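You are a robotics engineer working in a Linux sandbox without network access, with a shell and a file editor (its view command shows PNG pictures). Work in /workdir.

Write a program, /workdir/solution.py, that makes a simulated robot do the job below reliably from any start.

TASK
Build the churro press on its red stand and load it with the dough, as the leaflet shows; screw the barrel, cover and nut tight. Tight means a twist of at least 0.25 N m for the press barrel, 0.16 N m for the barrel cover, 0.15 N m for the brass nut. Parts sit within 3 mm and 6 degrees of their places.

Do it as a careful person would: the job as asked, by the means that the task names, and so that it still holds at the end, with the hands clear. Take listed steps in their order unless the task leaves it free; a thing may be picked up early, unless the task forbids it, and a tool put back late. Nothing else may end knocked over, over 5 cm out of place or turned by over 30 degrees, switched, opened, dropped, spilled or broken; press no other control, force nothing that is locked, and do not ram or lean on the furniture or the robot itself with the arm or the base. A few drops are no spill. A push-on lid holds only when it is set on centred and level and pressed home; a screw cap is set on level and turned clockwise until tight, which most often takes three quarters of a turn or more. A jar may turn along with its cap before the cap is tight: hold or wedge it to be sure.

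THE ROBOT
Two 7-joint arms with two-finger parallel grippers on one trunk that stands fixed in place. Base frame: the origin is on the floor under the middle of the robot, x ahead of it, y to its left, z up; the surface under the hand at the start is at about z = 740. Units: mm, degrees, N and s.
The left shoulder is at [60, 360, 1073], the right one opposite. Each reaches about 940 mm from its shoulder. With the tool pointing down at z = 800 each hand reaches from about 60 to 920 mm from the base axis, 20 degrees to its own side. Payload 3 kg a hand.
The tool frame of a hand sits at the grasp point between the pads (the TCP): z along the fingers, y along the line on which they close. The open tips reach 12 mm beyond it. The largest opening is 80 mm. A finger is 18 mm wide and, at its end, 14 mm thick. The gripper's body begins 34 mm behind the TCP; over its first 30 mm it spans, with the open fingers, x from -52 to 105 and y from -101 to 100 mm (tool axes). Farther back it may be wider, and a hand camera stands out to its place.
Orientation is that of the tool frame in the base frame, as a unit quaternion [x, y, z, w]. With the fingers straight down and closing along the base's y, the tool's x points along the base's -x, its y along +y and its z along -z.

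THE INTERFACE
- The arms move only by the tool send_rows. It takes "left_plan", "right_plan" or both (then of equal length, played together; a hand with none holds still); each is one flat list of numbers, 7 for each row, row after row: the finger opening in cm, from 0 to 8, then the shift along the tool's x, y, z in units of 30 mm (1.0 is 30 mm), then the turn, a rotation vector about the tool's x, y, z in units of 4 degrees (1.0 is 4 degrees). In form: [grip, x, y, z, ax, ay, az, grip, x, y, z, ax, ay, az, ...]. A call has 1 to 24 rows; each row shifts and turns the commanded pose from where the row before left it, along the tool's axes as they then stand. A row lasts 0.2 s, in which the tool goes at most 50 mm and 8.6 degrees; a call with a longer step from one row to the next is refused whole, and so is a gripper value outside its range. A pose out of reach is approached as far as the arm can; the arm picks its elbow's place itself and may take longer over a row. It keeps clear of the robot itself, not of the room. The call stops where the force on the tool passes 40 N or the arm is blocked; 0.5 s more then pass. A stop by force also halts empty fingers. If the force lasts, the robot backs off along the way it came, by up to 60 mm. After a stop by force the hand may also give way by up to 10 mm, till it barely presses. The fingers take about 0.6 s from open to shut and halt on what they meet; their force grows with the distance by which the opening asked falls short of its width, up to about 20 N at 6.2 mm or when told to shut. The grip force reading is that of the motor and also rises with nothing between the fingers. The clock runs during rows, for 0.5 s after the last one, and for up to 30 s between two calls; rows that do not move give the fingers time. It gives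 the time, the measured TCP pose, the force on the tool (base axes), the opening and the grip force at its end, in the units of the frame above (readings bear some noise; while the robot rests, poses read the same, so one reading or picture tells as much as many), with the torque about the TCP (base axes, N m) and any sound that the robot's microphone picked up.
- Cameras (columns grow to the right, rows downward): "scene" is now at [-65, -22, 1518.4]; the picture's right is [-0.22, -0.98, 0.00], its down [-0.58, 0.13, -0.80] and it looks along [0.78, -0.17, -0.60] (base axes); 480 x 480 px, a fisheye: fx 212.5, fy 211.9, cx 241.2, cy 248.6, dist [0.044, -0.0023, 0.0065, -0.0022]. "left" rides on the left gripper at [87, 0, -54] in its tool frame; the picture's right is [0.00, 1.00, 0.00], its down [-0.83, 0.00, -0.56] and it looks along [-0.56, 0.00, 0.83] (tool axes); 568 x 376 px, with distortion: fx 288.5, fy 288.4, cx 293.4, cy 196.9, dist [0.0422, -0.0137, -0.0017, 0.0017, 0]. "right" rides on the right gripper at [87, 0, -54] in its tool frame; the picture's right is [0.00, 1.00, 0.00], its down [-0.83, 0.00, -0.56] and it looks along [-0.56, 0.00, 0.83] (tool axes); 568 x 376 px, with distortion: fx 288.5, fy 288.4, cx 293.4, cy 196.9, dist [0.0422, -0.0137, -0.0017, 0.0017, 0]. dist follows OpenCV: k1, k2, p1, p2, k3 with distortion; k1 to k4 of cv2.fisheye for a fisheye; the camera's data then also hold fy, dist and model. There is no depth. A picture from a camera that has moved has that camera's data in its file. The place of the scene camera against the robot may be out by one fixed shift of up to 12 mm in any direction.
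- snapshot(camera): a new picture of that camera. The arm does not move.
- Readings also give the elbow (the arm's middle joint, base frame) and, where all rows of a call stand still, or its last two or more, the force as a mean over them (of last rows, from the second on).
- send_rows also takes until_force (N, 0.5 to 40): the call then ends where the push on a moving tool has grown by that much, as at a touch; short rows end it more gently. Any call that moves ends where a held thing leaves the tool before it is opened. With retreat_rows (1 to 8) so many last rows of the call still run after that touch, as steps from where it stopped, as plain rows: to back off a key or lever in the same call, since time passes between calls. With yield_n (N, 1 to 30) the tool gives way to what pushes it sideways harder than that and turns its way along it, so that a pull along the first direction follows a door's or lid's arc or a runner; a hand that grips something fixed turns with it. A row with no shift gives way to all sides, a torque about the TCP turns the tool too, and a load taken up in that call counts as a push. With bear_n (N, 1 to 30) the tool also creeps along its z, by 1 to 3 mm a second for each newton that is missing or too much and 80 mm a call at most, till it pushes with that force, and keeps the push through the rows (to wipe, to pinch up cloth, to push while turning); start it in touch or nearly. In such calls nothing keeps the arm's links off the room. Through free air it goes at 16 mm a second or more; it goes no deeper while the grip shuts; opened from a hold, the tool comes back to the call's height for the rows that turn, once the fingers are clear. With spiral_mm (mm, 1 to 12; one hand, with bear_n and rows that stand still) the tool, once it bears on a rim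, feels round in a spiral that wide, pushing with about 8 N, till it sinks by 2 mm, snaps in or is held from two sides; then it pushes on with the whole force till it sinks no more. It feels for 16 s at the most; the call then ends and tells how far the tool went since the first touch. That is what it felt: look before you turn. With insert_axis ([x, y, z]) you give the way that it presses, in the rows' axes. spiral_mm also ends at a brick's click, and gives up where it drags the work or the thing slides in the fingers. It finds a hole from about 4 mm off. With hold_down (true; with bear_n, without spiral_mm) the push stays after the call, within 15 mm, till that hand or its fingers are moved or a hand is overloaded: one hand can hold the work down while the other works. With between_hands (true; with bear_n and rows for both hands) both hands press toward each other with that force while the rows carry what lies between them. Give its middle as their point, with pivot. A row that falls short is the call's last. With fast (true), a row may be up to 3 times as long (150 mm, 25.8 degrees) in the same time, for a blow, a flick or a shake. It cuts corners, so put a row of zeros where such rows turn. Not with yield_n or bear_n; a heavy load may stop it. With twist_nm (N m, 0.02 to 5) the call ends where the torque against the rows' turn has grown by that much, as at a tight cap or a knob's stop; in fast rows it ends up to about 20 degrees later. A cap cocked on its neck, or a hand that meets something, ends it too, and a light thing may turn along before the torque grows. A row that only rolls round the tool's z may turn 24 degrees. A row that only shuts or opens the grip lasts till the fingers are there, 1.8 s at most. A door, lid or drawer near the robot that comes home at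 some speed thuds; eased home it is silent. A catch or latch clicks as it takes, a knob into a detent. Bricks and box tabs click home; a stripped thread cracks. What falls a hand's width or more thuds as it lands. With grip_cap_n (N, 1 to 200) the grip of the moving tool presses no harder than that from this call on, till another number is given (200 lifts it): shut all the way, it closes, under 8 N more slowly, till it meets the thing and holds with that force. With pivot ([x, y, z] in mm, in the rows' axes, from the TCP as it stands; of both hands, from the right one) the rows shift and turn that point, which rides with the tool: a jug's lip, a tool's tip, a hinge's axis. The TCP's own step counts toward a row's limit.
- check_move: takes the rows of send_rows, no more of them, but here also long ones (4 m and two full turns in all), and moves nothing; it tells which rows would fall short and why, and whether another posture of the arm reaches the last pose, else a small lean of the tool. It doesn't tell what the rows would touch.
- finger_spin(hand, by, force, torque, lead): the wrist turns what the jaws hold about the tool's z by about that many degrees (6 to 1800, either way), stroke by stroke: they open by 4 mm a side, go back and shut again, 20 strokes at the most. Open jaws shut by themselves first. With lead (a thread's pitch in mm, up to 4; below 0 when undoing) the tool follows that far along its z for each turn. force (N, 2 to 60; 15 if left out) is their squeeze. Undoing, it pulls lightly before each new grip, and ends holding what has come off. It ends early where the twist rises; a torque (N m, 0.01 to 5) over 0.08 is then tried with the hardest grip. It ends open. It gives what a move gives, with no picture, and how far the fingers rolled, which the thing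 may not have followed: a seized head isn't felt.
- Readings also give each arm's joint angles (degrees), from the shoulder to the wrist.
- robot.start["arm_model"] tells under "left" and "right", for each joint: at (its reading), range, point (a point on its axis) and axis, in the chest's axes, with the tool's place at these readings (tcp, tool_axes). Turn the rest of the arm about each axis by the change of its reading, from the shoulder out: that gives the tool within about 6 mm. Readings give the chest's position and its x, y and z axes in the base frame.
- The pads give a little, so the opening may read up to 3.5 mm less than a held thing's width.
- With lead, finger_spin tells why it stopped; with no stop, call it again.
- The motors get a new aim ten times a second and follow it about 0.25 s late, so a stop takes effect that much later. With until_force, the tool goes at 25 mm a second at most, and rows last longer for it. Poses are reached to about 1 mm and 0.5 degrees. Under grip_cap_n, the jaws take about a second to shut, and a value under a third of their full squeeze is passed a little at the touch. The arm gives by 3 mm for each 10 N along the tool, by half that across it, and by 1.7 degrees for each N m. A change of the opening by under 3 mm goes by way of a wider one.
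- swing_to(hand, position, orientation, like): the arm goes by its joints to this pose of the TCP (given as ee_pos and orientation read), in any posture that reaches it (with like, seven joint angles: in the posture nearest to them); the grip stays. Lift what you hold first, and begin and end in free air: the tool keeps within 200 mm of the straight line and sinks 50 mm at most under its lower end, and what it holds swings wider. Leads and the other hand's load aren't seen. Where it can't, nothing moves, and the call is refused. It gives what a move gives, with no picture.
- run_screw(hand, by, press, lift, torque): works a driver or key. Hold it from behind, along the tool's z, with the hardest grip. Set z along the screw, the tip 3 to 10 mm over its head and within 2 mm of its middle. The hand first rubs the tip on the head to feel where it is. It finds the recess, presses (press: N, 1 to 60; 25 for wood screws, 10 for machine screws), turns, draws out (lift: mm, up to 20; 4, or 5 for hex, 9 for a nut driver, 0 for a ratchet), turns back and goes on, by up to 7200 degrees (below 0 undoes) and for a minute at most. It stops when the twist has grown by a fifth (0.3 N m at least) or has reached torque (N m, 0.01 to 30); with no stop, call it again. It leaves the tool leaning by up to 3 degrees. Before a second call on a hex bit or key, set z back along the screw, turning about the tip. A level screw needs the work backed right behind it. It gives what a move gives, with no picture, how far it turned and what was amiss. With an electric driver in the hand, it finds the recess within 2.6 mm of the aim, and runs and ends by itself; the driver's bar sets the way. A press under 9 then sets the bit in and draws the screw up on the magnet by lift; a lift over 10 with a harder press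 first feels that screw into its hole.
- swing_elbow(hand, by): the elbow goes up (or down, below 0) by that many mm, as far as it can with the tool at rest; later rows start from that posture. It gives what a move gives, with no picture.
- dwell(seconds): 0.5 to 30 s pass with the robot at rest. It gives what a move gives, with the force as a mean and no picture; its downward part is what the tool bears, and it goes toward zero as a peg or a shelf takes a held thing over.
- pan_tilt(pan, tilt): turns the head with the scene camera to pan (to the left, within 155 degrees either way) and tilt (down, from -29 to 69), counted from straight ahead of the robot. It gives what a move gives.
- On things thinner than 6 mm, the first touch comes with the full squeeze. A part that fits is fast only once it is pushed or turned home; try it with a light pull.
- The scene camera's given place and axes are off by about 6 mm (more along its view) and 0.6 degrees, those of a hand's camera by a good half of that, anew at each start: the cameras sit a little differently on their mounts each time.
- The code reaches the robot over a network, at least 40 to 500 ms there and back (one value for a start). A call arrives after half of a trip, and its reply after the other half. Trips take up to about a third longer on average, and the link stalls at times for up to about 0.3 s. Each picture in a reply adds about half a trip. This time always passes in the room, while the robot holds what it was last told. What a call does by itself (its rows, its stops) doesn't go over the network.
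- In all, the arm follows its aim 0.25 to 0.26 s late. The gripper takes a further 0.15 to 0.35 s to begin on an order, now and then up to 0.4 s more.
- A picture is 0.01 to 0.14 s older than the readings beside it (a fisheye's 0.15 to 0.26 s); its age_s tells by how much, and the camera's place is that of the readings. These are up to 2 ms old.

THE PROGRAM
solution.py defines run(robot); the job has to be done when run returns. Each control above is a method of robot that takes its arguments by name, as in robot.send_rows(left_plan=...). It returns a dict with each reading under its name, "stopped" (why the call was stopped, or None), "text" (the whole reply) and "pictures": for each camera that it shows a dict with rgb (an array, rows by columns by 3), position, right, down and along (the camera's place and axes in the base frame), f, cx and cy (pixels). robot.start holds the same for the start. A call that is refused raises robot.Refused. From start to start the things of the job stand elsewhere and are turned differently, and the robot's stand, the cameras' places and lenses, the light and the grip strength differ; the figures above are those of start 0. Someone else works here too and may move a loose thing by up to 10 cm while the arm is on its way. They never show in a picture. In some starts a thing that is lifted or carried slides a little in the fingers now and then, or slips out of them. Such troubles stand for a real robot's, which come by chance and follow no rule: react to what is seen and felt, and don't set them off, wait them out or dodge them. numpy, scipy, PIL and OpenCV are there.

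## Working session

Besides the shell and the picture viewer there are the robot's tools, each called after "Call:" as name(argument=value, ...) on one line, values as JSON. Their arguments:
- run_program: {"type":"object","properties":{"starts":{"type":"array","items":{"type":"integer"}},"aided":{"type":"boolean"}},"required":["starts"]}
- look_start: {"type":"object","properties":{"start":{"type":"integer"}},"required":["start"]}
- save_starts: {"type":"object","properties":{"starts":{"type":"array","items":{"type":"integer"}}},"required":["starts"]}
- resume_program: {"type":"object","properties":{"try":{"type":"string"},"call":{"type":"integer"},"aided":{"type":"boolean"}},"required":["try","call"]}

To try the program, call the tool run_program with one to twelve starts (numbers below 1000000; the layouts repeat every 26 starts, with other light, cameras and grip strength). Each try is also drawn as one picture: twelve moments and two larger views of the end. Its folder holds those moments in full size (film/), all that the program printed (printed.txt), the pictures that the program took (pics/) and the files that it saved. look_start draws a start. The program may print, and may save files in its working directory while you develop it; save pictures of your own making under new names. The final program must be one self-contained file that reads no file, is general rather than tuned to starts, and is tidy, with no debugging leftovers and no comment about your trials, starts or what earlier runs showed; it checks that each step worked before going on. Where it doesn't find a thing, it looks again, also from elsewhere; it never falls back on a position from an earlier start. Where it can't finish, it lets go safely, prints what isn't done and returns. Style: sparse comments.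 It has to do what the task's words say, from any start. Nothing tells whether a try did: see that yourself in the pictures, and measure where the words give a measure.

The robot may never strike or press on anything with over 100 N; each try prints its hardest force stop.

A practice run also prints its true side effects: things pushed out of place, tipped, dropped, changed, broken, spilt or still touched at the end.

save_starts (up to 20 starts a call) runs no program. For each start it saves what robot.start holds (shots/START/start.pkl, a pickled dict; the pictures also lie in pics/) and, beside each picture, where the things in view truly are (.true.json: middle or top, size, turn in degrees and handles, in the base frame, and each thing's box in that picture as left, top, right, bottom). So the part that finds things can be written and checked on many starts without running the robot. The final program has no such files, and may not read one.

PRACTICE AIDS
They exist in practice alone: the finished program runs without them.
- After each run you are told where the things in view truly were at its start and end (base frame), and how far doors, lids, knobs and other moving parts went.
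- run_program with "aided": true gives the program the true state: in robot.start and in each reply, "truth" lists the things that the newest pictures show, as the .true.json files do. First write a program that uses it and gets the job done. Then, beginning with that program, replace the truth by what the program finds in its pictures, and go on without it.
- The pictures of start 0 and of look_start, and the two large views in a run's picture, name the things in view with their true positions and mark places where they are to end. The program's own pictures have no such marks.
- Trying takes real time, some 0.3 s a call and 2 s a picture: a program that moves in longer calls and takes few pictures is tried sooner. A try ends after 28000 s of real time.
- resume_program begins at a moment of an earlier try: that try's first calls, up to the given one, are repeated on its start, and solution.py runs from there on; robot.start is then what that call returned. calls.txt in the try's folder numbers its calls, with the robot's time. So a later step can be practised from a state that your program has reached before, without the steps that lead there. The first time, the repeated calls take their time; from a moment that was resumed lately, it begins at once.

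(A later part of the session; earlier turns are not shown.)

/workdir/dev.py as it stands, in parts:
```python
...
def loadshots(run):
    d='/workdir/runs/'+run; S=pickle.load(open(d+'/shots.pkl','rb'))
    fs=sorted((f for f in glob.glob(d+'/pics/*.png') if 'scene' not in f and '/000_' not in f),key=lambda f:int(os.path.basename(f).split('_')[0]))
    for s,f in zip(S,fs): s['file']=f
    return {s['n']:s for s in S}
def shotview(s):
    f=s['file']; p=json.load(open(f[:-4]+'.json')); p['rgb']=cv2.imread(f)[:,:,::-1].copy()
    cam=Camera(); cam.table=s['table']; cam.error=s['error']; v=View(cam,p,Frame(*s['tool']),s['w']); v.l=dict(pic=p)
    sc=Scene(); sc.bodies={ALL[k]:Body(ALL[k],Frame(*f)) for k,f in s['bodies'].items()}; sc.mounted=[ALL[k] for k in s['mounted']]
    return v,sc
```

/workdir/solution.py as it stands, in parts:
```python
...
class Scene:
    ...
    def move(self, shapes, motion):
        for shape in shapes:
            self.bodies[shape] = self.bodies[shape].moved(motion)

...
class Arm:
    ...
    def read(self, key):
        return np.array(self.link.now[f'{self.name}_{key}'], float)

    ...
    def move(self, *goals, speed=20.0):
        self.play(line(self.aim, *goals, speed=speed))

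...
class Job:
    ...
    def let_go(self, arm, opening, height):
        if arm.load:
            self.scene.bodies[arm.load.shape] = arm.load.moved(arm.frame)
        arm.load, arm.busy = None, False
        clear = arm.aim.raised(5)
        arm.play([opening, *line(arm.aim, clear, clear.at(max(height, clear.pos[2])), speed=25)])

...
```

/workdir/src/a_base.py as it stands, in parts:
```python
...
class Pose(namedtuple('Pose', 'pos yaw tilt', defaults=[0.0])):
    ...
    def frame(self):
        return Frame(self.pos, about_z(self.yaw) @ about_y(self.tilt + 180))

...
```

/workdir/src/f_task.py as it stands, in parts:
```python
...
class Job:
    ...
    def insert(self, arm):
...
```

```bash
cd /workdir && cat devhooks.py lg.py sv.py ed.py build.sh dev.py t_hand.py; ls runs | tail -30
```

```text
# ---- development hooks
import functools, json, pickle, time, traceback
np.set_printoptions(precision=1, suppress=True, linewidth=220)
_LOG = open('log.txt', 'w')
_S = dict(depth=0, n=0, truth={}, job=None, shots=[], pics=0)
_SH = dict(stand=STAND, collar=COLLAR, nozzle=NOZZLE, ring=RING, barrel=BARREL, roll=DOUGH, plunger=PLUNGER, cover=COVER, handle=HANDLE, nut=NUT, board=BOARD)


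def _log(*a):
    print(' ' * _S['depth'] + ' '.join(str(x) for x in a), file=_LOG, flush=True)


def _fmt(x):
    if isinstance(x, Shape): return x.name
    if isinstance(x, Arm): return x.name
    if isinstance(x, Pose): return '(%s y%.1f t%.1f)' % (x.pos, x.yaw, x.tilt)
    if isinstance(x, Move): return 'Move(%.1f %s %s o%.0f %s)' % (x.cost, x.arm.name, _fmt(x.pose), x.opening or 0, _fmt(x.end_yaw))
    if isinstance(x, Body): return '<%s %s y%.0f l%.1f>' % (x.shape.name, x.middle, x.frame.yaw, x.frame.lean)
    if isinstance(x, float): return '%.3g' % x
    if isinstance(x, (list, tuple)): return '[' + ' '.join(map(_fmt, x)) + ']'
    if isinstance(x, View) or callable(x): return ''
    return str(x)


_call = Link.__call__


def _logged_call(self, control, **kw):
    _S['n'] += 1
    try:
        r = _call(self, control, **kw)
    except Trouble as e:
        _log('#%d REFUSED' % _S['n'], control, e); raise
    if control == 'snapshot':
        _S['seen'] = r.get('truth') or []
        return r
    job = _S['job']
    names = [k[:-5] for k in kw if k.endswith('_plan')] or ([kw['hand']] if 'hand' in kw else ['left', 'right'])
    known = ('chest', 'head', 'elbow', 'joint', 'time', 'ee_pos', 'orientation', 'force', 'torque', 'opening', 'stopped in', 'stops so', 'truth')
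    extra = [l for l in r['text'].split('\n') if l and not any(k in l.split(':')[0] for k in known)]
    s = '#%d t%.1f %s' % (_S['n'], r['time'], control[:5])
    for a in job.arms:
        if a.name in names:
            m = a.read('wrist_torque')
            s += ' %s%s %s F%s M[%.2f %.2f %.2f] w%.1f' % (a.name[0], len(kw.get(a.name + '_plan', [])) // 7 or '', _fmt(a.pose), a.read('force'), *m, a.opening)
    _log(s, *['%s=%s' % (k, _fmt(v)) for k, v in kw.items() if not k.endswith('_plan') and k not in ('insert_axis', 'hand', 'position', 'orientation', 'like')], *(['j', job.arms[kw['hand'] == 'right'].read('joint angles').round()] if 'like' in kw else []), *[e[:200] for e in extra], ('STOP ' + r['stopped'][:110]) if r['stopped'] else '')
    return r


Link.__call__ = _logged_call


def _trace(cls, name):
    f = getattr(cls, name)

    @functools.wraps(f)
    def g(self, *a, **k):
        _log('>', name, *map(_fmt, a), *['%s=%s' % (x, _fmt(y)) for x, y in k.items()])
        _S['depth'] += 1
        try:
            r = f(self, *a, **k)
        except Trouble as e:
            _S['depth'] -= 1; _log('!', name, e); raise
        _S['depth'] -= 1
        if r is not None and not isinstance(r, list): _log('<', name, _fmt(r))
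        return r
    setattr(cls, name, g)


for _n, _f in list(vars(Job).items()):
    if callable(_f) and not _n.startswith('_') and _n not in ('photograph', 'park', 'persist', 'work'):
        _trace(Job, _n)
for _n in ('find', 'confirm', 'track', 'track_press', 'in_hand', 'handle_on_press', 'calibrate'):
    if hasattr(Scene, _n): _trace(Scene, _n)
_trace(Arm, 'wiggle')
_photo = Job.photograph


def _pack(scene):
    return {s.name: (b.frame.pos, b.frame.rot) for s, b in scene.bodies.items()}


def _compare(job, things):
    out = []
    for t in things:
        sh = _SH.get(t['name'].split()[-1])
        if sh in job.scene.bodies:
            b = job.scene.bodies[sh]
            d = b.middle - t['centre']
            dy = wrap(b.frame.yaw - t['yaw'], 180) if sh.period else 0
            if norm(d) > 1.6 or abs(dy) > 1.5 or t['tilt'] > 1 or sh in job.scene.mounted[-1:]:
                out.append('%s d%s dy%.0f T%s y%.0f t%.0f;' % (t['name'].split()[-1], d, dy, np.array(t['centre']), t['yaw'], t['tilt']))
    if out: _log('TRUTH', *out)


def _logged_photo(self, arm):
    v = _photo(self, arm)
    _S['shots'].append(dict(n=_S['n'], arm=arm.name, tool=tuple(arm.frame), w=arm.opening, error=v.camera.error, table=v.camera.table,
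                            bodies=_pack(self.scene), mounted=[p.name for p in self.scene.mounted], truth=_S['seen'], held=arm.load and arm.load.shape.name))
    _log('photo #%d' % _S['n'], arm.name, 'j', arm.read('joint angles').round())
    return v


Job.photograph = _logged_photo


def _after(cls, name):
    f = getattr(cls, name)

    def g(self, *a, **k):
        try:
            return f(self, *a, **k)
        finally:
            _compare(_S['job'], _S.get('seen', []))
    setattr(cls, name, g)


for _n in ('look', 'check', 'get_bearings'):
    _after(Job, _n)
_init = Job.__init__


def _logged_init(self, robot):
    _S['job'] = self
    _init(self, robot)


Job.__init__ = _logged_init
_run = run


def run(robot):
    try:
        _run(robot)
    except Exception:
        _log(traceback.format_exc()); print(traceback.format_exc()[-700:])
    finally:
        pickle.dump(_S['shots'], open('shots.pkl', 'wb'))
        print('t=%.0f calls=%d cpu=%.0f' % (_S['job'].link.now['time'], _S['n'], time.process_time()))
import sys,re
f=sys.argv[1]; a,b=int(sys.argv[2]),int(sys.argv[3]); mode=sys.argv[4] if len(sys.argv)>4 else ''
for i,l in enumerate(open(f'runs/{f}/log.txt').read().split('\n')[a-1:b],a):
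    l=re.sub(r' +',' ',l).strip().replace('[ ','[').replace(' ]',']').replace('send_ ','')
    if 'TRUTH' in l: l=re.sub(r'(board|nut) d\[[^;]*(74\d|750)\.\][^;]*;','',l); l=re.sub(r'd\[[^\]]*\] dy\S+ ','',l) if 'd' not in mode else l
    l=re.sub(r'STOP stopped in row (\d+) \(\w+ hand\):? (the )?',r'STOP\1 ',l).replace('force on the tool changed by as much as was asked','touch')
    l=re.sub(r'M\[\S+ \S+ (\S+)\]',r'M\1',l) if 'm' not in mode else l
    if 'q' in mode and (re.match(r'#\d+ t\S+ [lr][12] ',l) and 'STOP' not in l and '=' not in l or l.startswith(('photo','< track','> track','> look','> travel','> shut','> in_hand','> approach','> twist','> close_on','> confirm'))): continue
    print(l[:int(sys.argv[5]) if len(sys.argv)>5 else 170])
from dev import *
run=sys.argv[1]; S=loadshots(run); ims=[]
for n in sys.argv[2:]:
    raw=n.endswith('r'); s=S[int(n.rstrip('r'))]; v,sc=shotview(s)
    im=draw(v,[] if raw else [b for b in sc.bodies.values() if b.shape is not LEAFLET],k=1.3); cv2.putText(im,n,(5,20),0,0.7,(0,0,255),2); ims.append(im)
if len(ims)%2 and len(ims)>1: ims.append(ims[0]*0)
cv2.imwrite('/workdir/view.png',np.vstack([np.hstack(ims[i:i+2]) for i in range(0,len(ims),2)]))
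def sub(f,a,b):
    s=open(f).read(); assert s.count(a)==1,(f,a,s.count(a)); open(f,'w').write(s.replace(a,b))
def cut(f,a,b,new):
    s=open(f).read(); assert s.count(a)==1,(f,a,s.count(a)); i=s.index(a); j=s.index(b,i) if b else len(s); open(f,'w').write(s[:i]+new+s[j:])
A,B,C,D,E,F=['/workdir/src/'+n for n in ('a_base.py','b_shapes.py','c_vision.py','d_motion.py','e_plan.py','f_task.py')]
#!/bin/sh
cd /workdir; cat src/[a-f]_*.py > solution.py
[ "$1" = final ] || cat devhooks.py >> solution.py
python -c "import ast;ast.parse(open('/workdir/solution.py').read())"; wc -l solution.py
import json,glob,pickle,sys,os,time
SRC=''.join(open(f).read() for f in sorted(glob.glob('/workdir/src/[a-c]_*.py')) if 'motion' not in f)
exec(compile(SRC,'SRC','exec'))
np.set_printoptions(precision=2, suppress=True, linewidth=200)
SH=dict(stand=STAND,collar=COLLAR,nozzle=NOZZLE,ring=RING,barrel=BARREL,roll=DOUGH,plunger=PLUNGER,cover=COVER,handle=HANDLE,nut=NUT,board=BOARD)
def tbody(t):
    sh=SH.get(t['name'].split()[-1])
    if sh is None: return None
    R=about_z(t['yaw'])
    if t['tilt']>3: R=about_z(t['yaw'])@about_y(t['tilt'])
    c=np.array(t['centre'],float)
    H={STAND:64,NUT:19}.get(sh,sh.height)
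    pos=c-R[:,2]*H/2
    if t['tilt']<=1:
        for z in (740,752):
            if abs(pos[2]-z)<1: pos[2]=z
    return Body(sh,Frame(pos,R))
def loadrun(d):
    L=json.load(open(d+'/log.json'))
    fs=sorted(f for f in glob.glob(d+'/pics/*.png') if 'scene' not in f and '/000_' not in f)
    for l,f in zip(L,fs):
        p=json.load(open(f[:-4]+'.json')); p['rgb']=cv2.imread(f)[:,:,::-1].copy(); l['pic']=p; l['file']=f
        l['tool']=Frame(np.array(l['pos']),np.array(l['rot']))
    return L
RUNS=sorted(glob.glob('/workdir/runs/019_*')+glob.glob('/workdir/runs/020_*'))
def views_of(L):
    cams={'left':Camera(),'right':Camera()}
    V=[]
    for l in L:
        v=View(cams[l['arm']],l['pic'],l['tool'],l['w']); v.l=l; V.append(v)
    return cams,V
def truths(L):
    T={}
    for l in L:
        for t in l['truth']: T[t['name'].split()[-1]]=t
    return T
def draw(v,bodies,k=2,others=(),only=None,hand=False):
    im=cv2.resize(v.l['pic']['rgb'][:,:,::-1],None,fx=k,fy=k,interpolation=cv2.INTER_CUBIC)
    for b in (only or bodies):
        c=v.contour([b],[o for o in bodies if o is not b]+list(others))
        for p,i,o in zip(c.pixels,c.inner,c.outer):
            cv2.circle(im,tuple(np.round(((p+0.5)*k-0.5)*16).astype(int)),int(9*max(1,k/3)),(0,255,0) if i!=o and i<SHINY else (255,255,0),-1,cv2.LINE_AA,4)
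    if hand:
        for p in v.project(v.hand.frame.points(v.hand.shape.rims[0])): cv2.circle(im,tuple(np.round(p*k).astype(int)),1,(255,0,255),-1)
    return im
def crop(v,b,bodies,size=300,pad=1.15):
    P=v.project(b.cloud); c=(P.min(0)+P.max(0))/2; h=max((P.max(0)-P.min(0)).max()/2*pad,12); k=size/2/h
    M=np.array([[k,0,size/2-c[0]*k],[0,k,size/2-c[1]*k]])
    im=cv2.warpAffine(v.l['pic']['rgb'][:,:,::-1],M,(size,size),flags=cv2.INTER_CUBIC)
    ct=v.contour([b],[o for o in bodies if o.shape is not b.shape])
    for p,i,o in zip(ct.pixels,ct.inner,ct.outer):
        cv2.circle(im,tuple(np.round((M@[*p,1])*16).astype(int)),11,(0,255,0) if i!=o and i<SHINY else (255,255,0),-1,cv2.LINE_AA,4)
    return im
MOUNT=Frame(vec(87,0,-54),Rotation.from_matrix(np.array([[0,1,0],[-0.83,0,-0.56],[-0.56,0,0.83]]).T).as_matrix())
def loadpic(f,w=80):
    p=json.load(open(f[:-4]+'.json')); p['rgb']=cv2.imread(f)[:,:,::-1].copy()
    eye=Frame(np.array(p['position']),Rotation.from_matrix(np.array([p['right'],p['down'],p['along']]).T).as_matrix())
    return dict(pic=p,file=f,tool=eye.then(MOUNT.inverse()),w=w,arm='left' if 'left' in f else 'right')
ALL={s.name:s for s in [*SH.values(),LEAFLET]}
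def loadshots(run):
    d='/workdir/runs/'+run; S=pickle.load(open(d+'/shots.pkl','rb'))
    fs=sorted((f for f in glob.glob(d+'/pics/*.png') if 'scene' not in f and '/000_' not in f),key=lambda f:int(os.path.basename(f).split('_')[0]))
    for s,f in zip(S,fs): s['file']=f
    return {s['n']:s for s in S}
def shotview(s):
    f=s['file']; p=json.load(open(f[:-4]+'.json')); p['rgb']=cv2.imread(f)[:,:,::-1].copy()
    cam=Camera(); cam.table=s['table']; cam.error=s['error']; v=View(cam,p,Frame(*s['tool']),s['w']); v.l=dict(pic=p)
    sc=Scene(); sc.bodies={ALL[k]:Body(ALL[k],Frame(*f)) for k,f in s['bodies'].items()}; sc.mounted=[ALL[k] for k in s['mounted']]
    return v,sc
from dev import *
for run in sys.argv[1:]:
    S=loadshots(run); out=[]
    for n,s in S.items():
        if not s['held']: continue
        sh=ALL[s['held']]; t=[t for t in s['truth'] if SH.get(t['name'].split()[-1]) is sh]
        if not t: out.append(f'{n} {sh.name} no truth'); continue
        t=t[0]; b=Body(sh,Frame(*s['bodies'][sh.name])); tool=Frame(*s['tool']); yaw=bearing(tool.rot[:,1])-90
        d=(np.array(t['centre'])-b.middle)@about_z(yaw)
        out.append('%d %s d%s tilt %.0f(%.1f) dy%.0f w%.1f'%(n,sh.name.split()[-1],d.round(1),t['tilt'],b.frame.lean,wrap(t['yaw']-b.frame.yaw,180) if sh.period else 0,s['w']))
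    print(run); print('\n'.join(out))
019_start29
019_start30
019_start31
019_start32
019_start33
019_start34
019_start35
019_start36
019_start37
020_start38
020_start41
020_start42
020_start44
020_start45
020_start46
020_start47
020_start48
020_start49
020_start51
021_start1
021_start2
021_start24
022_start24
023_start24
024_start12
024_start15
024_start2
024_start20
024_start24
024_start5
```

```bash
cd /workdir && grep -n "step \|heard" runs/024_start5/log.txt | cut -c1-140; grep -n "#364" runs/024_start5/log.txt | cut -c1-50
```

```text
92:> step nozzle collar
141:> step star nozzle
188:> step sealing ring
232:> step press barrel
321:> step dough
365:> step plunger
411:> step barrel cover
681:> step handle
732:> step brass nut
863:   #364 t769.6 send_ l16 ([ 450.5  520.7 1100.9] y-0.0 t-0.1) F[ 0.3  0.2 -0.8] M[0.02 0.05 -0.01] w36.6 heard: thud 
876:! step the fingers closed on 0 mm instead of on the handle
880:> step brass nut
907:! step the fingers closed on 0 mm instead of on the brass nut
911:> step brass nut
935:! step the fingers closed on 0 mm instead of on the brass nut
939:> step brass nut
964:! step the fingers closed on 0 mm instead of on the brass nut
968:> step brass nut
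993:! step the fingers closed on 0 mm instead of on the brass nut
997:> step brass nut
1022:! step the fingers closed on 0 mm instead of on the brass nut
863:   #364 t769.6 send_ l16 ([ 450.5  520.7 1100.
```

```bash
cd /workdir && for s in 24 2 20 12 15 5; do echo == $s; cat runs/024_start$s/printed.txt | cut -c1-200; ls runs/024_start$s; done | head -120
```

```text
== 24
The press is built, loaded and screwed tight.
t=762 calls=346 cpu=60
calls.txt
film
film.png
log.txt
pics
printed.txt
shots.pkl
solution.py
== 2
The press is built, loaded and screwed tight.
t=821 calls=389 cpu=73
calls.txt
film
film.png
log.txt
pics
printed.txt
shots.pkl
solution.py
== 20
nozzle collar: the right hand finds no clear way
dough: the dough is not where it was
The press is built, loaded and screwed tight.
t=979 calls=475 cpu=81
calls.txt
film
film.png
log.txt
pics
printed.txt
shots.pkl
solution.py
== 12
star nozzle: the star nozzle does not show in its place
star nozzle: the star nozzle does not show in its place
press barrel: the press barrel does not go into its place
dough: the dough slipped out of the fingers
dough: the dough is not where it was
barrel cover: the barrel cover slipped out of the fingers
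brass nut: the brass nut slipped out of the fingers
The press is built, loaded and screwed tight.
t=1246 calls=613 cpu=89
calls.txt
film
film.png
log.txt
pics
printed.txt
shots.pkl
solution.py
== 15
dough: the right arm was held up: stopped in row 1 (right hand): the force on the tool passed its limit at 40 N (the readings are from after the stop); the commanded pose is now the measured one
dough: the dough is not where it was
dough: not found: dough
dough: no hand can get at the dough
dough: no hand can get at the dough
dough: no hand can get at the dough
gave up on this step: dough. Not done: dough, plunger, barrel cover, handle, brass nut
t=555 calls=305 cpu=69
calls.txt
film
film.png
log.txt
pics
printed.txt
shots.pkl
solution.py
== 5
brass nut: the fingers closed on 0 mm instead of on the handle
brass nut: the fingers closed on 0 mm instead of on the brass nut
brass nut: the fingers closed on 0 mm instead of on the brass nut
brass nut: the fingers closed on 0 mm instead of on the brass nut
brass nut: the fingers closed on 0 mm instead of on the brass nut
brass nut: the fingers closed on 0 mm instead of on the brass nut
gave up on this step: brass nut. Not done: brass nut
t=851 calls=415 cpu=62
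calls.txt
film
film.png
log.txt
pics
printed.txt
shots.pkl
solution.py
```

```bash
cd /workdir && python lg.py 024_start5 780 880 md 230
```

```text
#327 t670.9 swing r ([449.6 -520.1 1099.6] y-0.1 t0.1) F[-0.5 0.5 -0.1] M[0.04 -0.01 -0.01] w38.2 j [5. -26. -24. 138. -12. 66. -12.]
#328 t672.2 swing r ([450.1 -519.8 1100.] y-0.1 t0.1) F[1.3 0.7 -0.3] M[0.02 -0.03 -0.02] w38.2 j [-15. -23. -7. 138. -3. 65. -20.]
#329 t676.4 l17 ([752.7 11.2 1049.9] y60.3 t0.1) F[-0.2 0.1 -0.1] M[0.01 0.02 -0.04] w38.7
#330 t677.5 swing l ([750.7 10.3 1046.8] y60.2 t-0.0) F[-0.4 -1.3 -0.5] M[0.01 0.02 -0.01] w38.7 j [24. 50. 7. 46. -5. 84. 89.]
> look left stand
photo #331 left j [24. 50. 7. 46. -5. 84. 89.]
> track_press
< track_press True
TRUTH roll d[-0.7 -3.4 -0.] dy0 T[752. 14. 851.] y42 t0; handle d[0.3 0.6 0.] dy5 T[751. 10. 995.] y105 t0; nut d[0.3 0.6 -6.] dy0 T[751. 10. 1017.] y-144 t0;
> close_on Move(0.7 left ([751.3 10.6 1019.2] y60.0 t-0.0) o38 -210) <brass nut [751.3 10.6 1011.] y66 l0.0>
#332 t678.6 l1 ([751. 10.7 1047.] y60.2 t0.1) F[0.2 0.1 0.1] M[0.03 -0.03 -0.01] w38.7
#333 t680.6 l7 ([751.9 10.9 1019.6] y60.2 t0.1) F[0. 0.5 -0.1] M[-0.03 0.01 0.02] w38.7 until_force=7
> shut left <brass nut [751.3 10.6 1011.] y66 l0.0>
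#334 t681.7 l1 ([751.9 11. 1018.2] y60.2 t0.1) F[-0.7 1.1 -0.3] M[0.04 0.04 -0.02] w23.6
< grip_to_turn Move(0.7 left ([751.3 10.6 1019.2] y60.0 t-0.0) o38 -210)
> stroke left brass nut -210
#335 t686.7 l18 ([751.8 10.7 1018.6] y-210.0 t-0.1) F[-0.2 0.7 0.1] M[-0.04 0.05 0.02] w23.6 twist_nm=0.23
< stroke False
> regrip Move(0.7 left ([751.3 10.6 1019.2] y60.0 t-0.0) o38 -210) brass nut
#336 t691.0 l17 ([752.3 11. 1019.9] y60.0 t0.2) F[-0.2 -0.2 -1.6] M[-0.08 -0.02 -0.02] w38.6
#337 t691.8 swing l ([752.2 11. 1019.9] y59.7 t0.2) F[0.5 -0.4 -2.5] M[-0.04 -0.04 0.01] w38.6 j [25. 50. 4. 50. -3. 80. 88.]
> shut left <brass nut [751.3 10.6 1011.] y66 l0.0>
#338 t693.0 l1 ([751.8 11. 1019.7] y59.7 t0.1) F[-0.6 0.3 0.8] M[0.02 0.05 -0.02] w23.9
> stroke left brass nut -210
#339 t697.2 l18 ([750.8 10.4 1018.8] y-210.0 t-0.2) F[0. -1.3 -0.6] M[-0.06 0.00 0.00] w23.8 twist_nm=0.23
< stroke False
> regrip Move(0.7 left ([751.3 10.6 1019.2] y60.0 t-0.0) o38 -210) brass nut
#340 t701.5 l17 ([751.4 10.2 1020.1] y60.0 t-0.0) F[1.1 0.1 -1.9] M[0.04 -0.03 -0.02] w38.8
> shut left <brass nut [751.3 10.6 1011.] y66 l0.0>
#341 t702.7 l1 ([751.2 10.4 1020.5] y60.0 t-0.2) F[0.5 0.3 0.2] M[0.06 0.02 0.01] w23.8
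> stroke left brass nut -210
#342 t706.9 l18 ([751.1 10.1 1019.] y-210.0 t0.1) F[0.5 -0.5 -0.3] M[0.00 -0.01 0.00] w23.7 twist_nm=0.23
< stroke False
> regrip Move(0.7 left ([751.3 10.6 1019.2] y60.0 t-0.0) o38 -210) brass nut
#343 t711.0 l17 ([751.7 10.5 1019.9] y60.1 t-0.0) F[0.7 0. -2.7] M[0.03 -0.02 -0.03] w38.7
> shut left <brass nut [751.3 10.6 1011.] y66 l0.0>
#344 t712.2 l1 ([751.5 10.8 1020.] y60.1 t0.2) F[0.5 0.5 0.7] M[0.07 0.02 0.03] w23.7
> stroke left brass nut -210
#345 t716.4 l18 ([751.8 11.2 1018.6] y-209.9 t-0.2) F[-0.6 -1.8 1.2] M[-0.27 0.08 0.01] w23.7 twist_nm=0.23
< stroke False
> regrip Move(0.7 left ([751.3 10.6 1019.2] y60.0 t-0.0) o38 -210) brass nut
#346 t720.5 l17 ([752.2 10.7 1020.4] y60.2 t0.1) F[0.1 1. -1.5] M[-0.03 0.00 0.01] w38.6
#347 t721.3 swing l ([751.6 10.5 1019.5] y60.0 t0.1) F[0.5 0.2 -1.9] M[0.03 -0.05 0.02] w38.6 j [25. 50. 4. 51. -4. 80. 88.]
> shut left <brass nut [751.3 10.6 1011.] y66 l0.0>
#348 t722.5 l1 ([751.2 10.7 1019.3] y60.0 t-0.1) F[-0.9 0.1 0.] M[0.03 0.08 0.04] w23.7
> stroke left brass nut -210
#349 t726.7 l18 ([751.2 10.3 1018.1] y-210.1 t-0.1) F[-0.6 -0.7 -0.2] M[-0.10 0.01 0.01] w23.7 twist_nm=0.23
< stroke False
> regrip Move(0.7 left ([751.3 10.6 1019.2] y60.0 t-0.0) o38 -210) brass nut
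#350 t731.0 l17 ([752.2 10.7 1020.2] y59.9 t-0.1) F[0.8 -0.1 -1.2] M[0.00 -0.04 0.01] w38.6
#351 t731.8 swing l ([751.4 10.6 1019.4] y59.7 t-0.1) F[0.4 0.4 -2.1] M[0.05 -0.06 0.01] w38.6 j [26. 49. 2. 51. -2. 79. 87.]
> shut left <brass nut [751.3 10.6 1011.] y66 l0.0>
#352 t733.0 l1 ([751.3 10.7 1019.9] y59.7 t-0.3) F[0.1 0.3 0.6] M[0.04 0.05 0.03] w23.8
> stroke left brass nut -210
#353 t737.2 l18 ([751.2 10.2 1017.7] y-210.1 t-0.1) F[0.4 -0.2 -0.2] M[-0.09 0.05 -0.03] w23.8 twist_nm=0.23
< stroke False
> regrip Move(0.7 left ([751.3 10.6 1019.2] y60.0 t-0.0) o38 -210) brass nut
#354 t741.5 l17 ([751.4 11. 1020.3] y59.9 t-0.0) F[0.5 0.3 -2.3] M[0.00 -0.02 -0.01] w38.7
#355 t742.3 swing l ([751.6 10.9 1019.9] y60.0 t0.1) F[0.6 -0.4 -1.8] M[0.01 -0.05 -0.01] w38.7 j [25. 50. 3. 51. -2. 80. 88.]
> shut left <brass nut [751.3 10.6 1011.] y66 l0.0>
#356 t743.5 l1 ([751.8 10.9 1019.5] y60.0 t-0.1) F[-0.7 0.2 0.] M[0.05 0.03 0.00] w23.5
> stroke left brass nut -210
#357 t747.6 l18 ([751.7 10.5 1018.9] y-210.0 t-0.2) F[0.3 -0.4 -0.2] M[-0.09 0.03 0.01] w23.5 twist_nm=0.23
< stroke False
< screw [left False]
> turn_handle 65.8 6
> grip_to_turn brass nut
> regrip Move(0.8 left ([751.3 10.6 1019.2] y60.0 t-0.0) o38 -210) brass nut
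#358 t756.1 l17 ([751.4 10.6 1019.3] y60.2 t-0.0) F[0.1 -0.6 -1.9] M[0.01 -0.06 0.00] w38.4
> shut left <brass nut [751.3 10.6 1011.] y66 l0.0>
#359 t757.2 l1 ([751.4 10.7 1019.4] y60.1 t-0.1) F[-0.9 1.3 0.] M[0.07 0.03 -0.02] w23.6
< grip_to_turn Move(0.8 left ([751.3 10.6 1019.2] y60.0 t-0.0) o38 -210)
photo #360 left j [25. 50. 4. 51. -3. 79. 88.]
> handle_on_press
< handle_on_press <handle [753.8 10. 995.2] y149 l0.0>
#361 t761.0 l14 ([751.7 11. 1020.] y-23.4 t0.1) F[0.3 0.9 -0.3] M[0.03 -0.03 0.02] w23.6
photo #362 left j [19. 50. 15. 50. -12. 80. 8.]
> handle_on_press
< handle_on_press <handle [753.8 11.2 995.2] y67 l0.0>
> clear_press
> let_go left 36.6 1.06e+03
#363 t763.4 l6 ([751.4 11.1 1059.3] y-23.9 t-0.1) F[-0.1 -1.2 -1.2] M[0.00 0.03 0.01] w36.6
> travel right ([731.7 -35.4 1045.] y67.0 t-90.0)
#364 t769.6 l16 ([450.5 520.7 1100.9] y-0.0 t-0.1) F[0.3 0.2 -0.8] M[0.02 0.05 -0.01] w36.6 heard: thud
#365 t770.5 swing l ([450.6 519.6 1099.8] y-0.0 t-0.2) F[0.5 -0.3 0.4] M[-0.01 0.00 0.02] w36.6 j [-17. -23. -5. 138. -2. 65. -21.]
#366 t775.3 r21 ([731.8 -35.5 1045.9] y66.9 t-89.9) F[-0.3 -0.3 0.5] M[0.02 0.00 0.04] w48.0
#367 t776.7 swing r ([731.6 -35.7 1045.6] y66.8 t-90.1) F[-0.2 -0.7 0.4] M[0.00 0.03 0.03] w48.0 j [21. 28. -5. 105. 121. 64. -139.]
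#368 t778.2 swing r ([731.5 -35.2 1045.6] y66.6 t-90.2) F[-0.4 -0.1 0.4] M[-0.03 0.02 0.01] w48.0 j [4. 29. 14. 104. 116. 58. -142.]
> close_on Move(1.4 right ([731.7 -35.4 995.] y67.0 t-90.0) o48 None) <handle [753.8 11.2 995.2] y67 l0.0>
#369 t778.9 r1 ([731.5 -35.1 1045.6] y66.8 t-90.2) F[0.1 -0.3 -0.6] M[0.01 0.01 0.00] w48.0
#370 t781.9 r12 ([731.7 -34.6 994.9] y66.8 t-90.2) F[0.1 0.2 0.1] M[0.01 -0.03 0.01] w48.0 until_force=7
> shut right <handle [753.8 11.2 995.2] y67 l0.0>
#371 t783.5 r1 ([731.7 -34.6 995.] y66.8 t-90.2) F[0.3 0.5 0.1] M[0.00 0.00 0.00] w0.2
! shut the fingers closed on 0 mm instead of on the handle
! close_on the fingers closed on 0 mm instead of on the handle
! tighten_nut the fingers closed on 0 mm instead of on the handle
! step the fingers closed on 0 mm instead of on the handle
> free_hands
> let_go right 13.2 1.06e+03
#372 t785.8 r7 ([733. -36.2 1060.1] y66.9 t-90.2) F[-0.5 0.6 -1.1] M[-0.02 -0.02 0.00] w13.1
> step brass nut
```

```bash
cd /workdir && cat > /tmp/a.py <<'E'
import sys; sys.path.insert(0,'/workdir')
from dev import *
S=loadshots('024_start5')
for n in (331,360,362,*[k for k in S if k>362][:2]):
    print(n)
    for t in S[n]['truth']: print('   ',t['name'],t['centre'],t['yaw'],t['tilt'])
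E
python /tmp/a.py; python sv.py 024_start5 331r 360r 362r 362; ls runs/024_start5/film; sed -n 360,366p runs/024_start5/calls.txt | cut -c1-1500
```

```text
331
    press stand [752.0, 11.0, 772.0] -114.0 0
    nozzle collar [752.0, 11.0, 799.0] 65.0 0
    star nozzle [752.0, 11.0, 815.0] 20.0 0
    sealing ring [752.0, 10.0, 801.0] 163.0 0
    dough roll [752.0, 14.0, 851.0] 42.0 0
    press plunger [751.0, 10.0, 948.0] 110.0 0
    wooden handle [751.0, 10.0, 995.0] 105.0 0
    press barrel [752.0, 11.0, 861.0] 106.0 0
    barrel cover [752.0, 11.0, 921.0] 43.0 0
    brass nut [751.0, 10.0, 1017.0] -144.0 0
    churro press leaflet [957.0, 59.0, 873.0] -91.0 0
    dough board [660.0, 320.0, 746.0] -90.0 0
360
    press stand [752.0, 11.0, 772.0] -114.0 0
    nozzle collar [752.0, 11.0, 799.0] 66.0 1
    star nozzle [753.0, 11.0, 815.0] 21.0 1
    sealing ring [752.0, 10.0, 801.0] 164.0 1
    dough roll [753.0, 13.0, 851.0] 41.0 1
    press plunger [752.0, 10.0, 949.0] 152.0 1
    wooden handle [752.0, 10.0, 996.0] 149.0 1
    press barrel [752.0, 10.0, 861.0] 107.0 1
    barrel cover [753.0, 10.0, 921.0] 44.0 1
    brass nut [751.0, 10.0, 1018.0] -142.0 1
    churro press leaflet [957.0, 59.0, 873.0] -91.0 0
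    dough board [660.0, 320.0, 746.0] -90.0 0
362
    press stand [752.0, 11.0, 772.0] -114.0 0
    nozzle collar [752.0, 11.0, 799.0] 66.0 0
    star nozzle [752.0, 11.0, 815.0] 21.0 0
    sealing ring [752.0, 10.0, 801.0] 164.0 0
    dough roll [753.0, 13.0, 851.0] 41.0 0
    press plunger [751.0, 11.0, 950.0] 68.0 1
    wooden handle [751.0, 11.0, 997.0] 67.0 1
    press barrel [752.0, 11.0, 861.0] 107.0 0
    barrel cover [752.0, 11.0, 921.0] 44.0 0
    brass nut [751.0, 11.0, 1019.0] 134.0 1
    churro press leaflet [957.0, 59.0, 873.0] -91.0 0
    dough board [660.0, 320.0, 746.0] -90.0 0
378
    press stand [752.0, 11.0, 772.0] -114.0 0
    nozzle collar [651.0, 0.0, 770.0] 159.0 90
    star nozzle [642.0, -19.0, 763.0] 159.0 90
    sealing ring [651.0, -1.0, 770.0] -22.0 90
    dough roll [629.0, -54.0, 767.0] 159.0 90
    press plunger [594.0, -145.0, 769.0] 158.0 92
    wooden handle [575.0, -192.0, 766.0] 158.0 92
    press barrel [628.0, -57.0, 770.0] 159.0 90
    barrel cover [607.0, -113.0, 770.0] 159.0 90
    brass nut [568.0, -210.0, 766.0] 153.0 92
    churro press leaflet [957.0, 59.0, 873.0] -91.0 0
    dough board [660.0, 320.0, 746.0] -90.0 0
385
    press stand [752.0, 11.0, 772.0] -114.0 0
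    nozzle collar [651.0, 0.0, 770.0] 159.0 90
    star nozzle [642.0, -19.0, 763.0] 159.0 90
    sealing ring [651.0, -1.0, 770.0] -22.0 90
    dough roll [629.0, -54.0, 767.0] 159.0 90
    press plunger [594.0, -145.0, 769.0] 158.0 92
    wooden handle [575.0, -192.0, 766.0] 158.0 92
    press barrel [628.0, -57.0, 770.0] 159.0 90
    barrel cover [607.0, -113.0, 770.0] 159.0 90
    brass nut [568.0, -210.0, 766.0] 153.0 92
    churro press leaflet [957.0, 59.0, 873.0] -91.0 0
    dough board [660.0, 320.0, 746.0] -90.0 0
00_0s.png
01_25s.png
02_79s.png
03_113s.png
04_145s.png
05_191s.png
06_283s.png
07_353s.png
08_442s.png
09_548s.png
10_756s.png
11_851s.png
360 757.3 s snapshot
361 761.0 s send_rows
362 761.1 s snapshot
363 763.4 s send_rows
364 769.6 s send_rows
365 770.5 s swing_to
366 775.3 s send_rows
```

View /workdir/view.png

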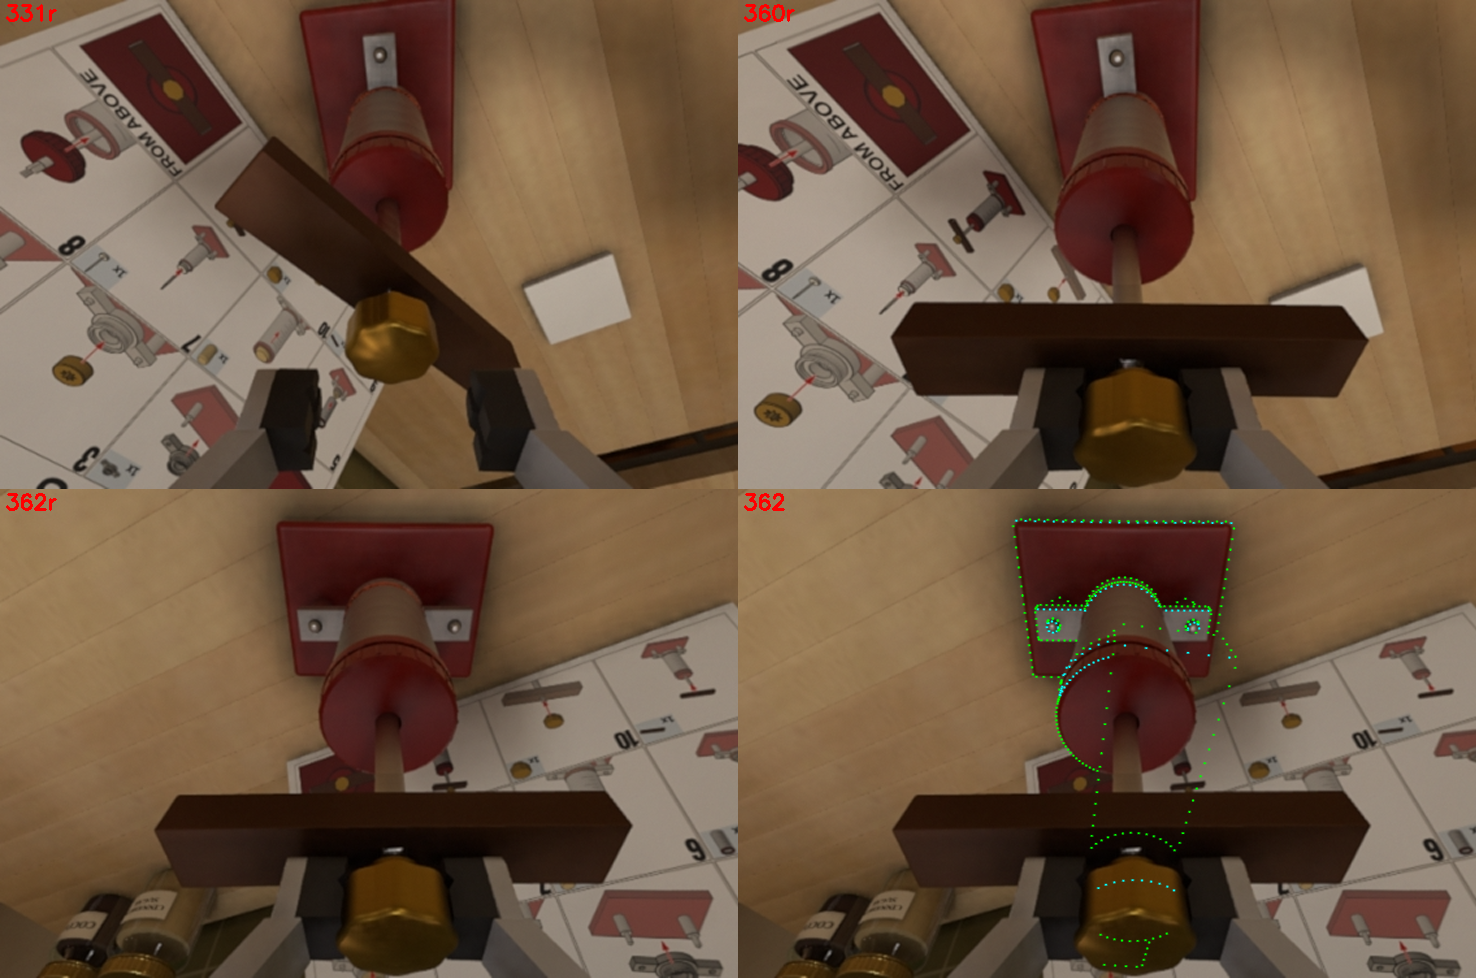

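```bash
cd /workdir && cat > /tmp/a.py <<'E'
import sys; sys.path.insert(0,'/workdir')
from dev import *
S=loadshots('024_start5')
for n in (331,362):
    v,sc=shotview(S[n])
    for s,b in sc.bodies.items(): print(n,s.name,b.middle,round(b.frame.yaw),round(b.frame.lean,1),np.linalg.det(b.frame.rot))
E
python /tmp/a.py; python lg.py 024_start5 732 780 md 200
```

```text
331 leaflet [927.06  75.62 873.65] -2 27.0 1.0
331 stand [750.85  10.63 771.49] 66 0.0 1.0000000000000016
331 dough board [658.75 319.78 746.  ] 90 0.0 1.0000000000000004
331 press barrel [751.06  10.52 861.  ] 66 0.0 1.0000000000000016
331 nozzle collar [751.05  10.52 799.  ] 66 0.0 1.0000000000000016
331 barrel cover [751.05  10.52 921.  ] 66 0.0 1.0000000000000016
331 handle [751.05  10.52 995.05] 110 0.0 1.0000000000000009
331 plunger [751.06  10.52 947.75] 66 0.0 1.0000000000000016
331 sealing ring [751.05  10.52 801.  ] 66 0.0 1.0000000000000016
331 dough [751.06  10.52 851.  ] 66 0.0 1.0000000000000016
331 star nozzle [751.05  10.52 815.  ] 66 0.0 1.0000000000000016
331 brass nut [ 751.05   10.52 1011.  ] 66 0.0 1.0000000000000016
362 leaflet [927.06  75.62 873.65] -2 27.0 1.0
362 stand [751.12  10.72 771.49] 66 0.0 1.0000000000000018
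362 dough board [658.75 319.78 746.  ] 90 0.0 1.0000000000000004
362 press barrel [751.32  10.61 861.  ] 66 0.0 1.0000000000000018
362 nozzle collar [751.32  10.61 799.  ] 66 0.0 1.0000000000000018
362 barrel cover [751.32  10.61 921.  ] 66 0.0 1.0000000000000018
362 handle [753.82  10.04 995.2 ] 149 0.0 0.9999999999999998
362 plunger [751.32  10.61 947.75] 66 0.0 1.0000000000000018
362 sealing ring [751.32  10.61 801.  ] 66 0.0 1.0000000000000018
362 dough [751.32  10.61 851.  ] 66 0.0 1.0000000000000018
362 star nozzle [751.32  10.61 815.  ] 66 0.0 1.0000000000000018
362 brass nut [ 751.32   10.61 1011.  ] 66 0.0 1.0000000000000018
> step brass nut
> mount brass nut
> take brass nut
> approach brass nut
> travel right ([655.8 -378.3 792.2] y105.0 t-12.0)
#310 t636.8 r18 ([656.9 -380.4 794.5] y105.4 t-11.8) F[0.2 0.2 -0.5] M[0.02 -0.01 -0.01] w49.5
#311 t637.6 swing r ([656.1 -378.4 792.] y104.8 t-11.8) F[-0.4 -0.3 0.1] M[-0.01 0.00 0.01] w49.5 j [-9. 35. 5. 112. 14. 37. -120.]
> look right brass nut
photo #312 right j [-9. 35. 5. 112. 14. 37. -120.]
> track brass nut
< track True
TRUTH roll d[-0.9 -3.6 -0.] dy0 T[752. 14. 851.] y43 t0; handle d[-0.9 -0.6 0.] dy-0 T[752. 11. 995.] y110 t0; 
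< approach Move(0.8 right ([655.6 -378.6 757.2] y105.0 t-12.0) o49 None)
> close_on Move(0.8 right ([655.6 -378.6 757.2] y105.0 t-12.0) o49 None) <brass nut [655.6 -378.6 749.] y-0 l0.0>
#313 t639.0 r1 ([656.3 -378.5 792.2] y104.8 t-11.8) F[0.1 0.4 0.] M[0.01 0.05 0.00] w49.5
#314 t641.2 r8 ([655.9 -378.6 756.2] y104.8 t-11.8) F[-0.3 0.2 -1.] M[-0.02 0.00 0.02] w49.5 until_force=7
> shut right <brass nut [655.6 -378.6 749.] y-0 l0.0>
#315 t643.0 r1 ([655.8 -378.5 756.1] y104.8 t-11.8) F[-0.2 0.6 -0.2] M[-0.03 -0.02 0.01] w25.3
#316 t644.6 r5 ([655.7 -379.1 791.4] y104.8 t-11.8) F[-0.5 0.1 -0.8] M[-0.02 0.00 -0.04] w25.3
< take right
> insert right
> approach stand
> travel right ([751.1 10.5 1051.6] y110.0 t-11.8)
#317 t650.6 r23 ([752.7 11.6 1051.1] y109.9 t-11.9) F[-0.5 0.4 -1.3] M[0.00 0.00 0.01] w25.3
#318 t651.4 swing r ([751.1 11. 1052.4] y109.9 t-11.9) F[0. -0.1 0.1] M[0.01 0.00 0.02] w25.3 j [20. 54. 14. 41. 1. 84. -82.]
> look right stand
photo #319 right j [20. 54. 14. 41. 1. 84. -82.]
> track_press
< track_press True
TRUTH roll d[-0.9 -3.5 -0.] dy0 T[752. 14. 851.] y43 t0; handle d[-0.9 -0.5 0.] dy0 T[752. 11. 995.] y110 t0;
< approach Move(0.5 right ([751. 10.6 1023.9] y110.0 t-11.8) o38 -50)
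> lower Move(0.5 right ([751. 10.6 1023.9] y110.0 t-11.8) o38 -50)
#320 t652.5 r1 ([750.4 10.4 1040.8] y109.9 t-11.9) F[0.2 -0.6 -1.5] M[0.00 0.01 0.00] w25.3
#321 t655.8 r14 ([751.3 11. 1024.1] y109.9 t-11.8) F[0. 0. -0.2] M[0.00 0.00 0.01] w25.3 until_force=4 STOP14 touch; the commanded pose now
#322 t657.1 r4 ([751.7 10.6 1024.1] y110.0 t-12.0) F[0.9 1.5 0.2] M[-0.01 -0.03 -0.02] w25.3 until_force=4 STOP4 touch; the commanded pose now l
< lower True
#323 t657.9 r1 ([752.2 10.7 1024.3] y109.8 t-11.7) F[0.2 1.2 0.] M[0.06 0.00 0.01] w25.3
> stroke right brass nut -50
#324 t663.0 r23 ([752.1 10.3 1023.9] y-49.7 t-11.7) F[1.8 1.8 1.1] M[0.10 -0.14 0.00] w25.3 twist_nm=0.23
< stroke False
> tighten_nut
> screw brass nut 1.89e+03
> grip_to_turn brass nut 30
> clear_press
> let_go right 38.3 1.06e+03
#325 t665.6 r6 ([751.1 9.9 1060.] y-49.6 t-11.7) F[-0.2 -0.3 -1.2] M[0.01 0.03 0.01] w38.2
> travel left ([751.1 10.5 1047.] y60.0 t-0.0)
#326 t669.5 r16 ([453.2 -520.7 1104.1] y0.0 t0.1) F[0.5 0.1 0.8] M[0.00 0.02 0.01] w38.2
#327 t670.9 swing r ([449.6 -520.1 1099.6] y-0.1 t0.1) F[-0.5 0.5 -0.1] M[0.04 -0.01 -0.01] w38.2 j [5. -26. -24. 138. -12. 66. -12.]
```

```bash
cd /workdir && cat src/[a-f]_*.py > solution.py && cat >> solution.py <<'E'


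def run(robot):
    job = Job(robot)
    arm = job.arms[0]
    def show(tag, cam='scene'):
        r = job.link('snapshot', camera=cam)
        print(tag, job.link.now['time'], arm.pose, arm.opening, arm.read('joint angles'), arm.read('force'))
        for t in r.get('truth') or []:
            if t['name'].split()[-1] in ('nut', 'handle', 'collar', 'plunger'): print('   ', t['name'], t['centre'], t['yaw'], t['tilt'])
    show('start')
    arm.jaws = 0
    job.let_go(arm, 36.6, 1060)
    print(job.link.now['text'][-300:])
    show('risen')
    job.link('dwell', seconds=2)
    show('waited')
    arm.move(arm.rest, speed=45)
    print(job.link.now['text'][-300:])
    show('parked')
E
```

```text
(no output)
```

Call:
resume_program(try="024_start5", call=362, aided=true)

```text
start 5: the program ran to its end; ended at 759 s after 7 calls; force stops 0; side effects: none; picture: runs/025_start5/film.png
truly, at the start (base frame, mm): press stand middle [752.0, 11.0, 772.0], turned -114.0 degrees; nozzle collar middle [563.0, 102.0, 753.0], turned -50.0 degrees; star nozzle middle [405.0, 120.0, 747.0], turned 24.0 degrees; sealing ring middle [678.0, 478.0, 743.0], turned 143.0 degrees; dough roll middle [478.0, 444.0, 769.0], turned 53.0 degrees; press plunger middle [771.0, -138.0, 808.0], turned 116.0 degrees; wooden handle middle [714.0, -285.0, 747.0], turned -59.0 degrees; press barrel middle [546.0, 293.0, 797.0], turned 64.0 degrees; barrel cover middle [512.0, -142.0, 752.0], turned 33.0 degrees; brass nut middle [656.0, -380.0, 750.0], turned 11.0 degrees; dough board middle [660.0, 320.0, 746.0], turned -90.0 degrees
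truly, at the end (base frame, mm): press stand middle [752.0, 11.0, 772.0], turned -114.0 degrees; nozzle collar middle [751.0, 10.0, 799.0], turned 65.0 degrees; sealing ring middle [751.0, 10.0, 801.0], turned 163.0 degrees; press plunger middle [751.0, 11.0, 948.0], turned -65.0 degrees; wooden handle middle [751.0, 11.0, 995.0], turned -65.0 degrees; press barrel middle [751.0, 10.0, 861.0], turned 106.0 degrees; barrel cover middle [751.0, 10.0, 921.0], turned 43.0 degrees; brass nut middle [751.0, 11.0, 1012.0], turned 43.0 degrees
start 750.2 Pose(pos=array([ 750.9,   11. , 1018.9]), yaw=np.float64(-23.65343082236902), tilt=-0.023480349922579045) 24.1 [ 19.   50.2  15.2  51.1 -11.7  79.9   7.2] [ 0.1 -0.8 -0.2]
    nozzle collar [751.0, 10.0, 799.0] 65.0 0
    press plunger [751.0, 11.0, 948.0] -65.0 0
    wooden handle [751.0, 11.0, 995.0] -65.0 0
    brass nut [751.0, 11.0, 1012.0] 43.0 0
 0.0
right_joint angles: [-14.8, -23.6, -6.8, 138.6, -2.9, 64.7, -19.8]
right_elbow: [10.2, -354.0, 1397.0]
left joints allow a turn about the tool's z of: [220.0, -120.0]
chest position: [0.0, -0.1, 1073.0]
chest axes: [[1.0, 0.0, 0.0], [0.0, 1.0, 0.0], [0.0, 0.0, 1.0]]
head pan, tilt: [11.6, 52.2]
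risen 752.2 Pose(pos=array([ 750.6,   10.5, 1059.7]), yaw=np.float64(-23.653430822369025), tilt=-0.023480349922579045) 37.1 [ 20.4  51.9  14.9  42.  -11.6  87.1   6.6] [-0.2  0.6 -0.4]
    nozzle collar [751.0, 10.0, 799.0] 65.0 0
    press plunger [751.0, 11.0, 948.0] -65.0 0
    wooden handle [751.0, 11.0, 995.0] -65.0 0
    brass nut [751.0, 11.0, 1012.0] 43.0 0
waited 754.9 Pose(pos=array([ 750.7,   10.6, 1059.6]), yaw=np.float64(-23.653430822369046), tilt=-0.023480349922579045) 37.1 [ 20.4  51.9  14.9  42.  -11.6  87.1   6.6] [ 0.3 -0.6  0.9]
    nozzle collar [751.0, 10.0, 799.0] 65.0 0
    press plunger [751.0, 11.0, 948.0] -65.0 0
    wooden handle [751.0, 11.0, 995.0] -65.0 0
    brass nut [751.0, 11.0, 1012.0] 43.0 0
ght_joint angles: [-14.8, -23.6, -6.8, 138.6, -2.9, 64.7, -19.8]
right_elbow: [10.2, -354.0, 1397.0]
left joints allow a turn about the tool's z of: [240.0, -150.0]
chest position: [0.0, -0.1, 1073.0]
chest axes: [[1.0, 0.0001, 0.0], [-0.0001, 1.0, 0.0], [0.0, 0.0, 1.0]]
head pan, tilt: [11.6, 52.2]
parked 758.7 Pose(pos=array([ 450.1,  519.7, 1101.5]), yaw=np.float64(0.11459106246551798), tilt=0.2291825832945165) 37.1 [-17.  -23.3  -4.7 138.1  -2.1  65.3 -20.3] [ 0.  -0.2 -0.7]
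    nozzle collar [751.0, 10.0, 799.0] 65.0 0
    press plunger [751.0, 11.0, 948.0] -65.0 0
    wooden handle [751.0, 11.0, 995.0] -65.0 0
    brass nut [751.0, 11.0, 1012.0] 43.0 0
```

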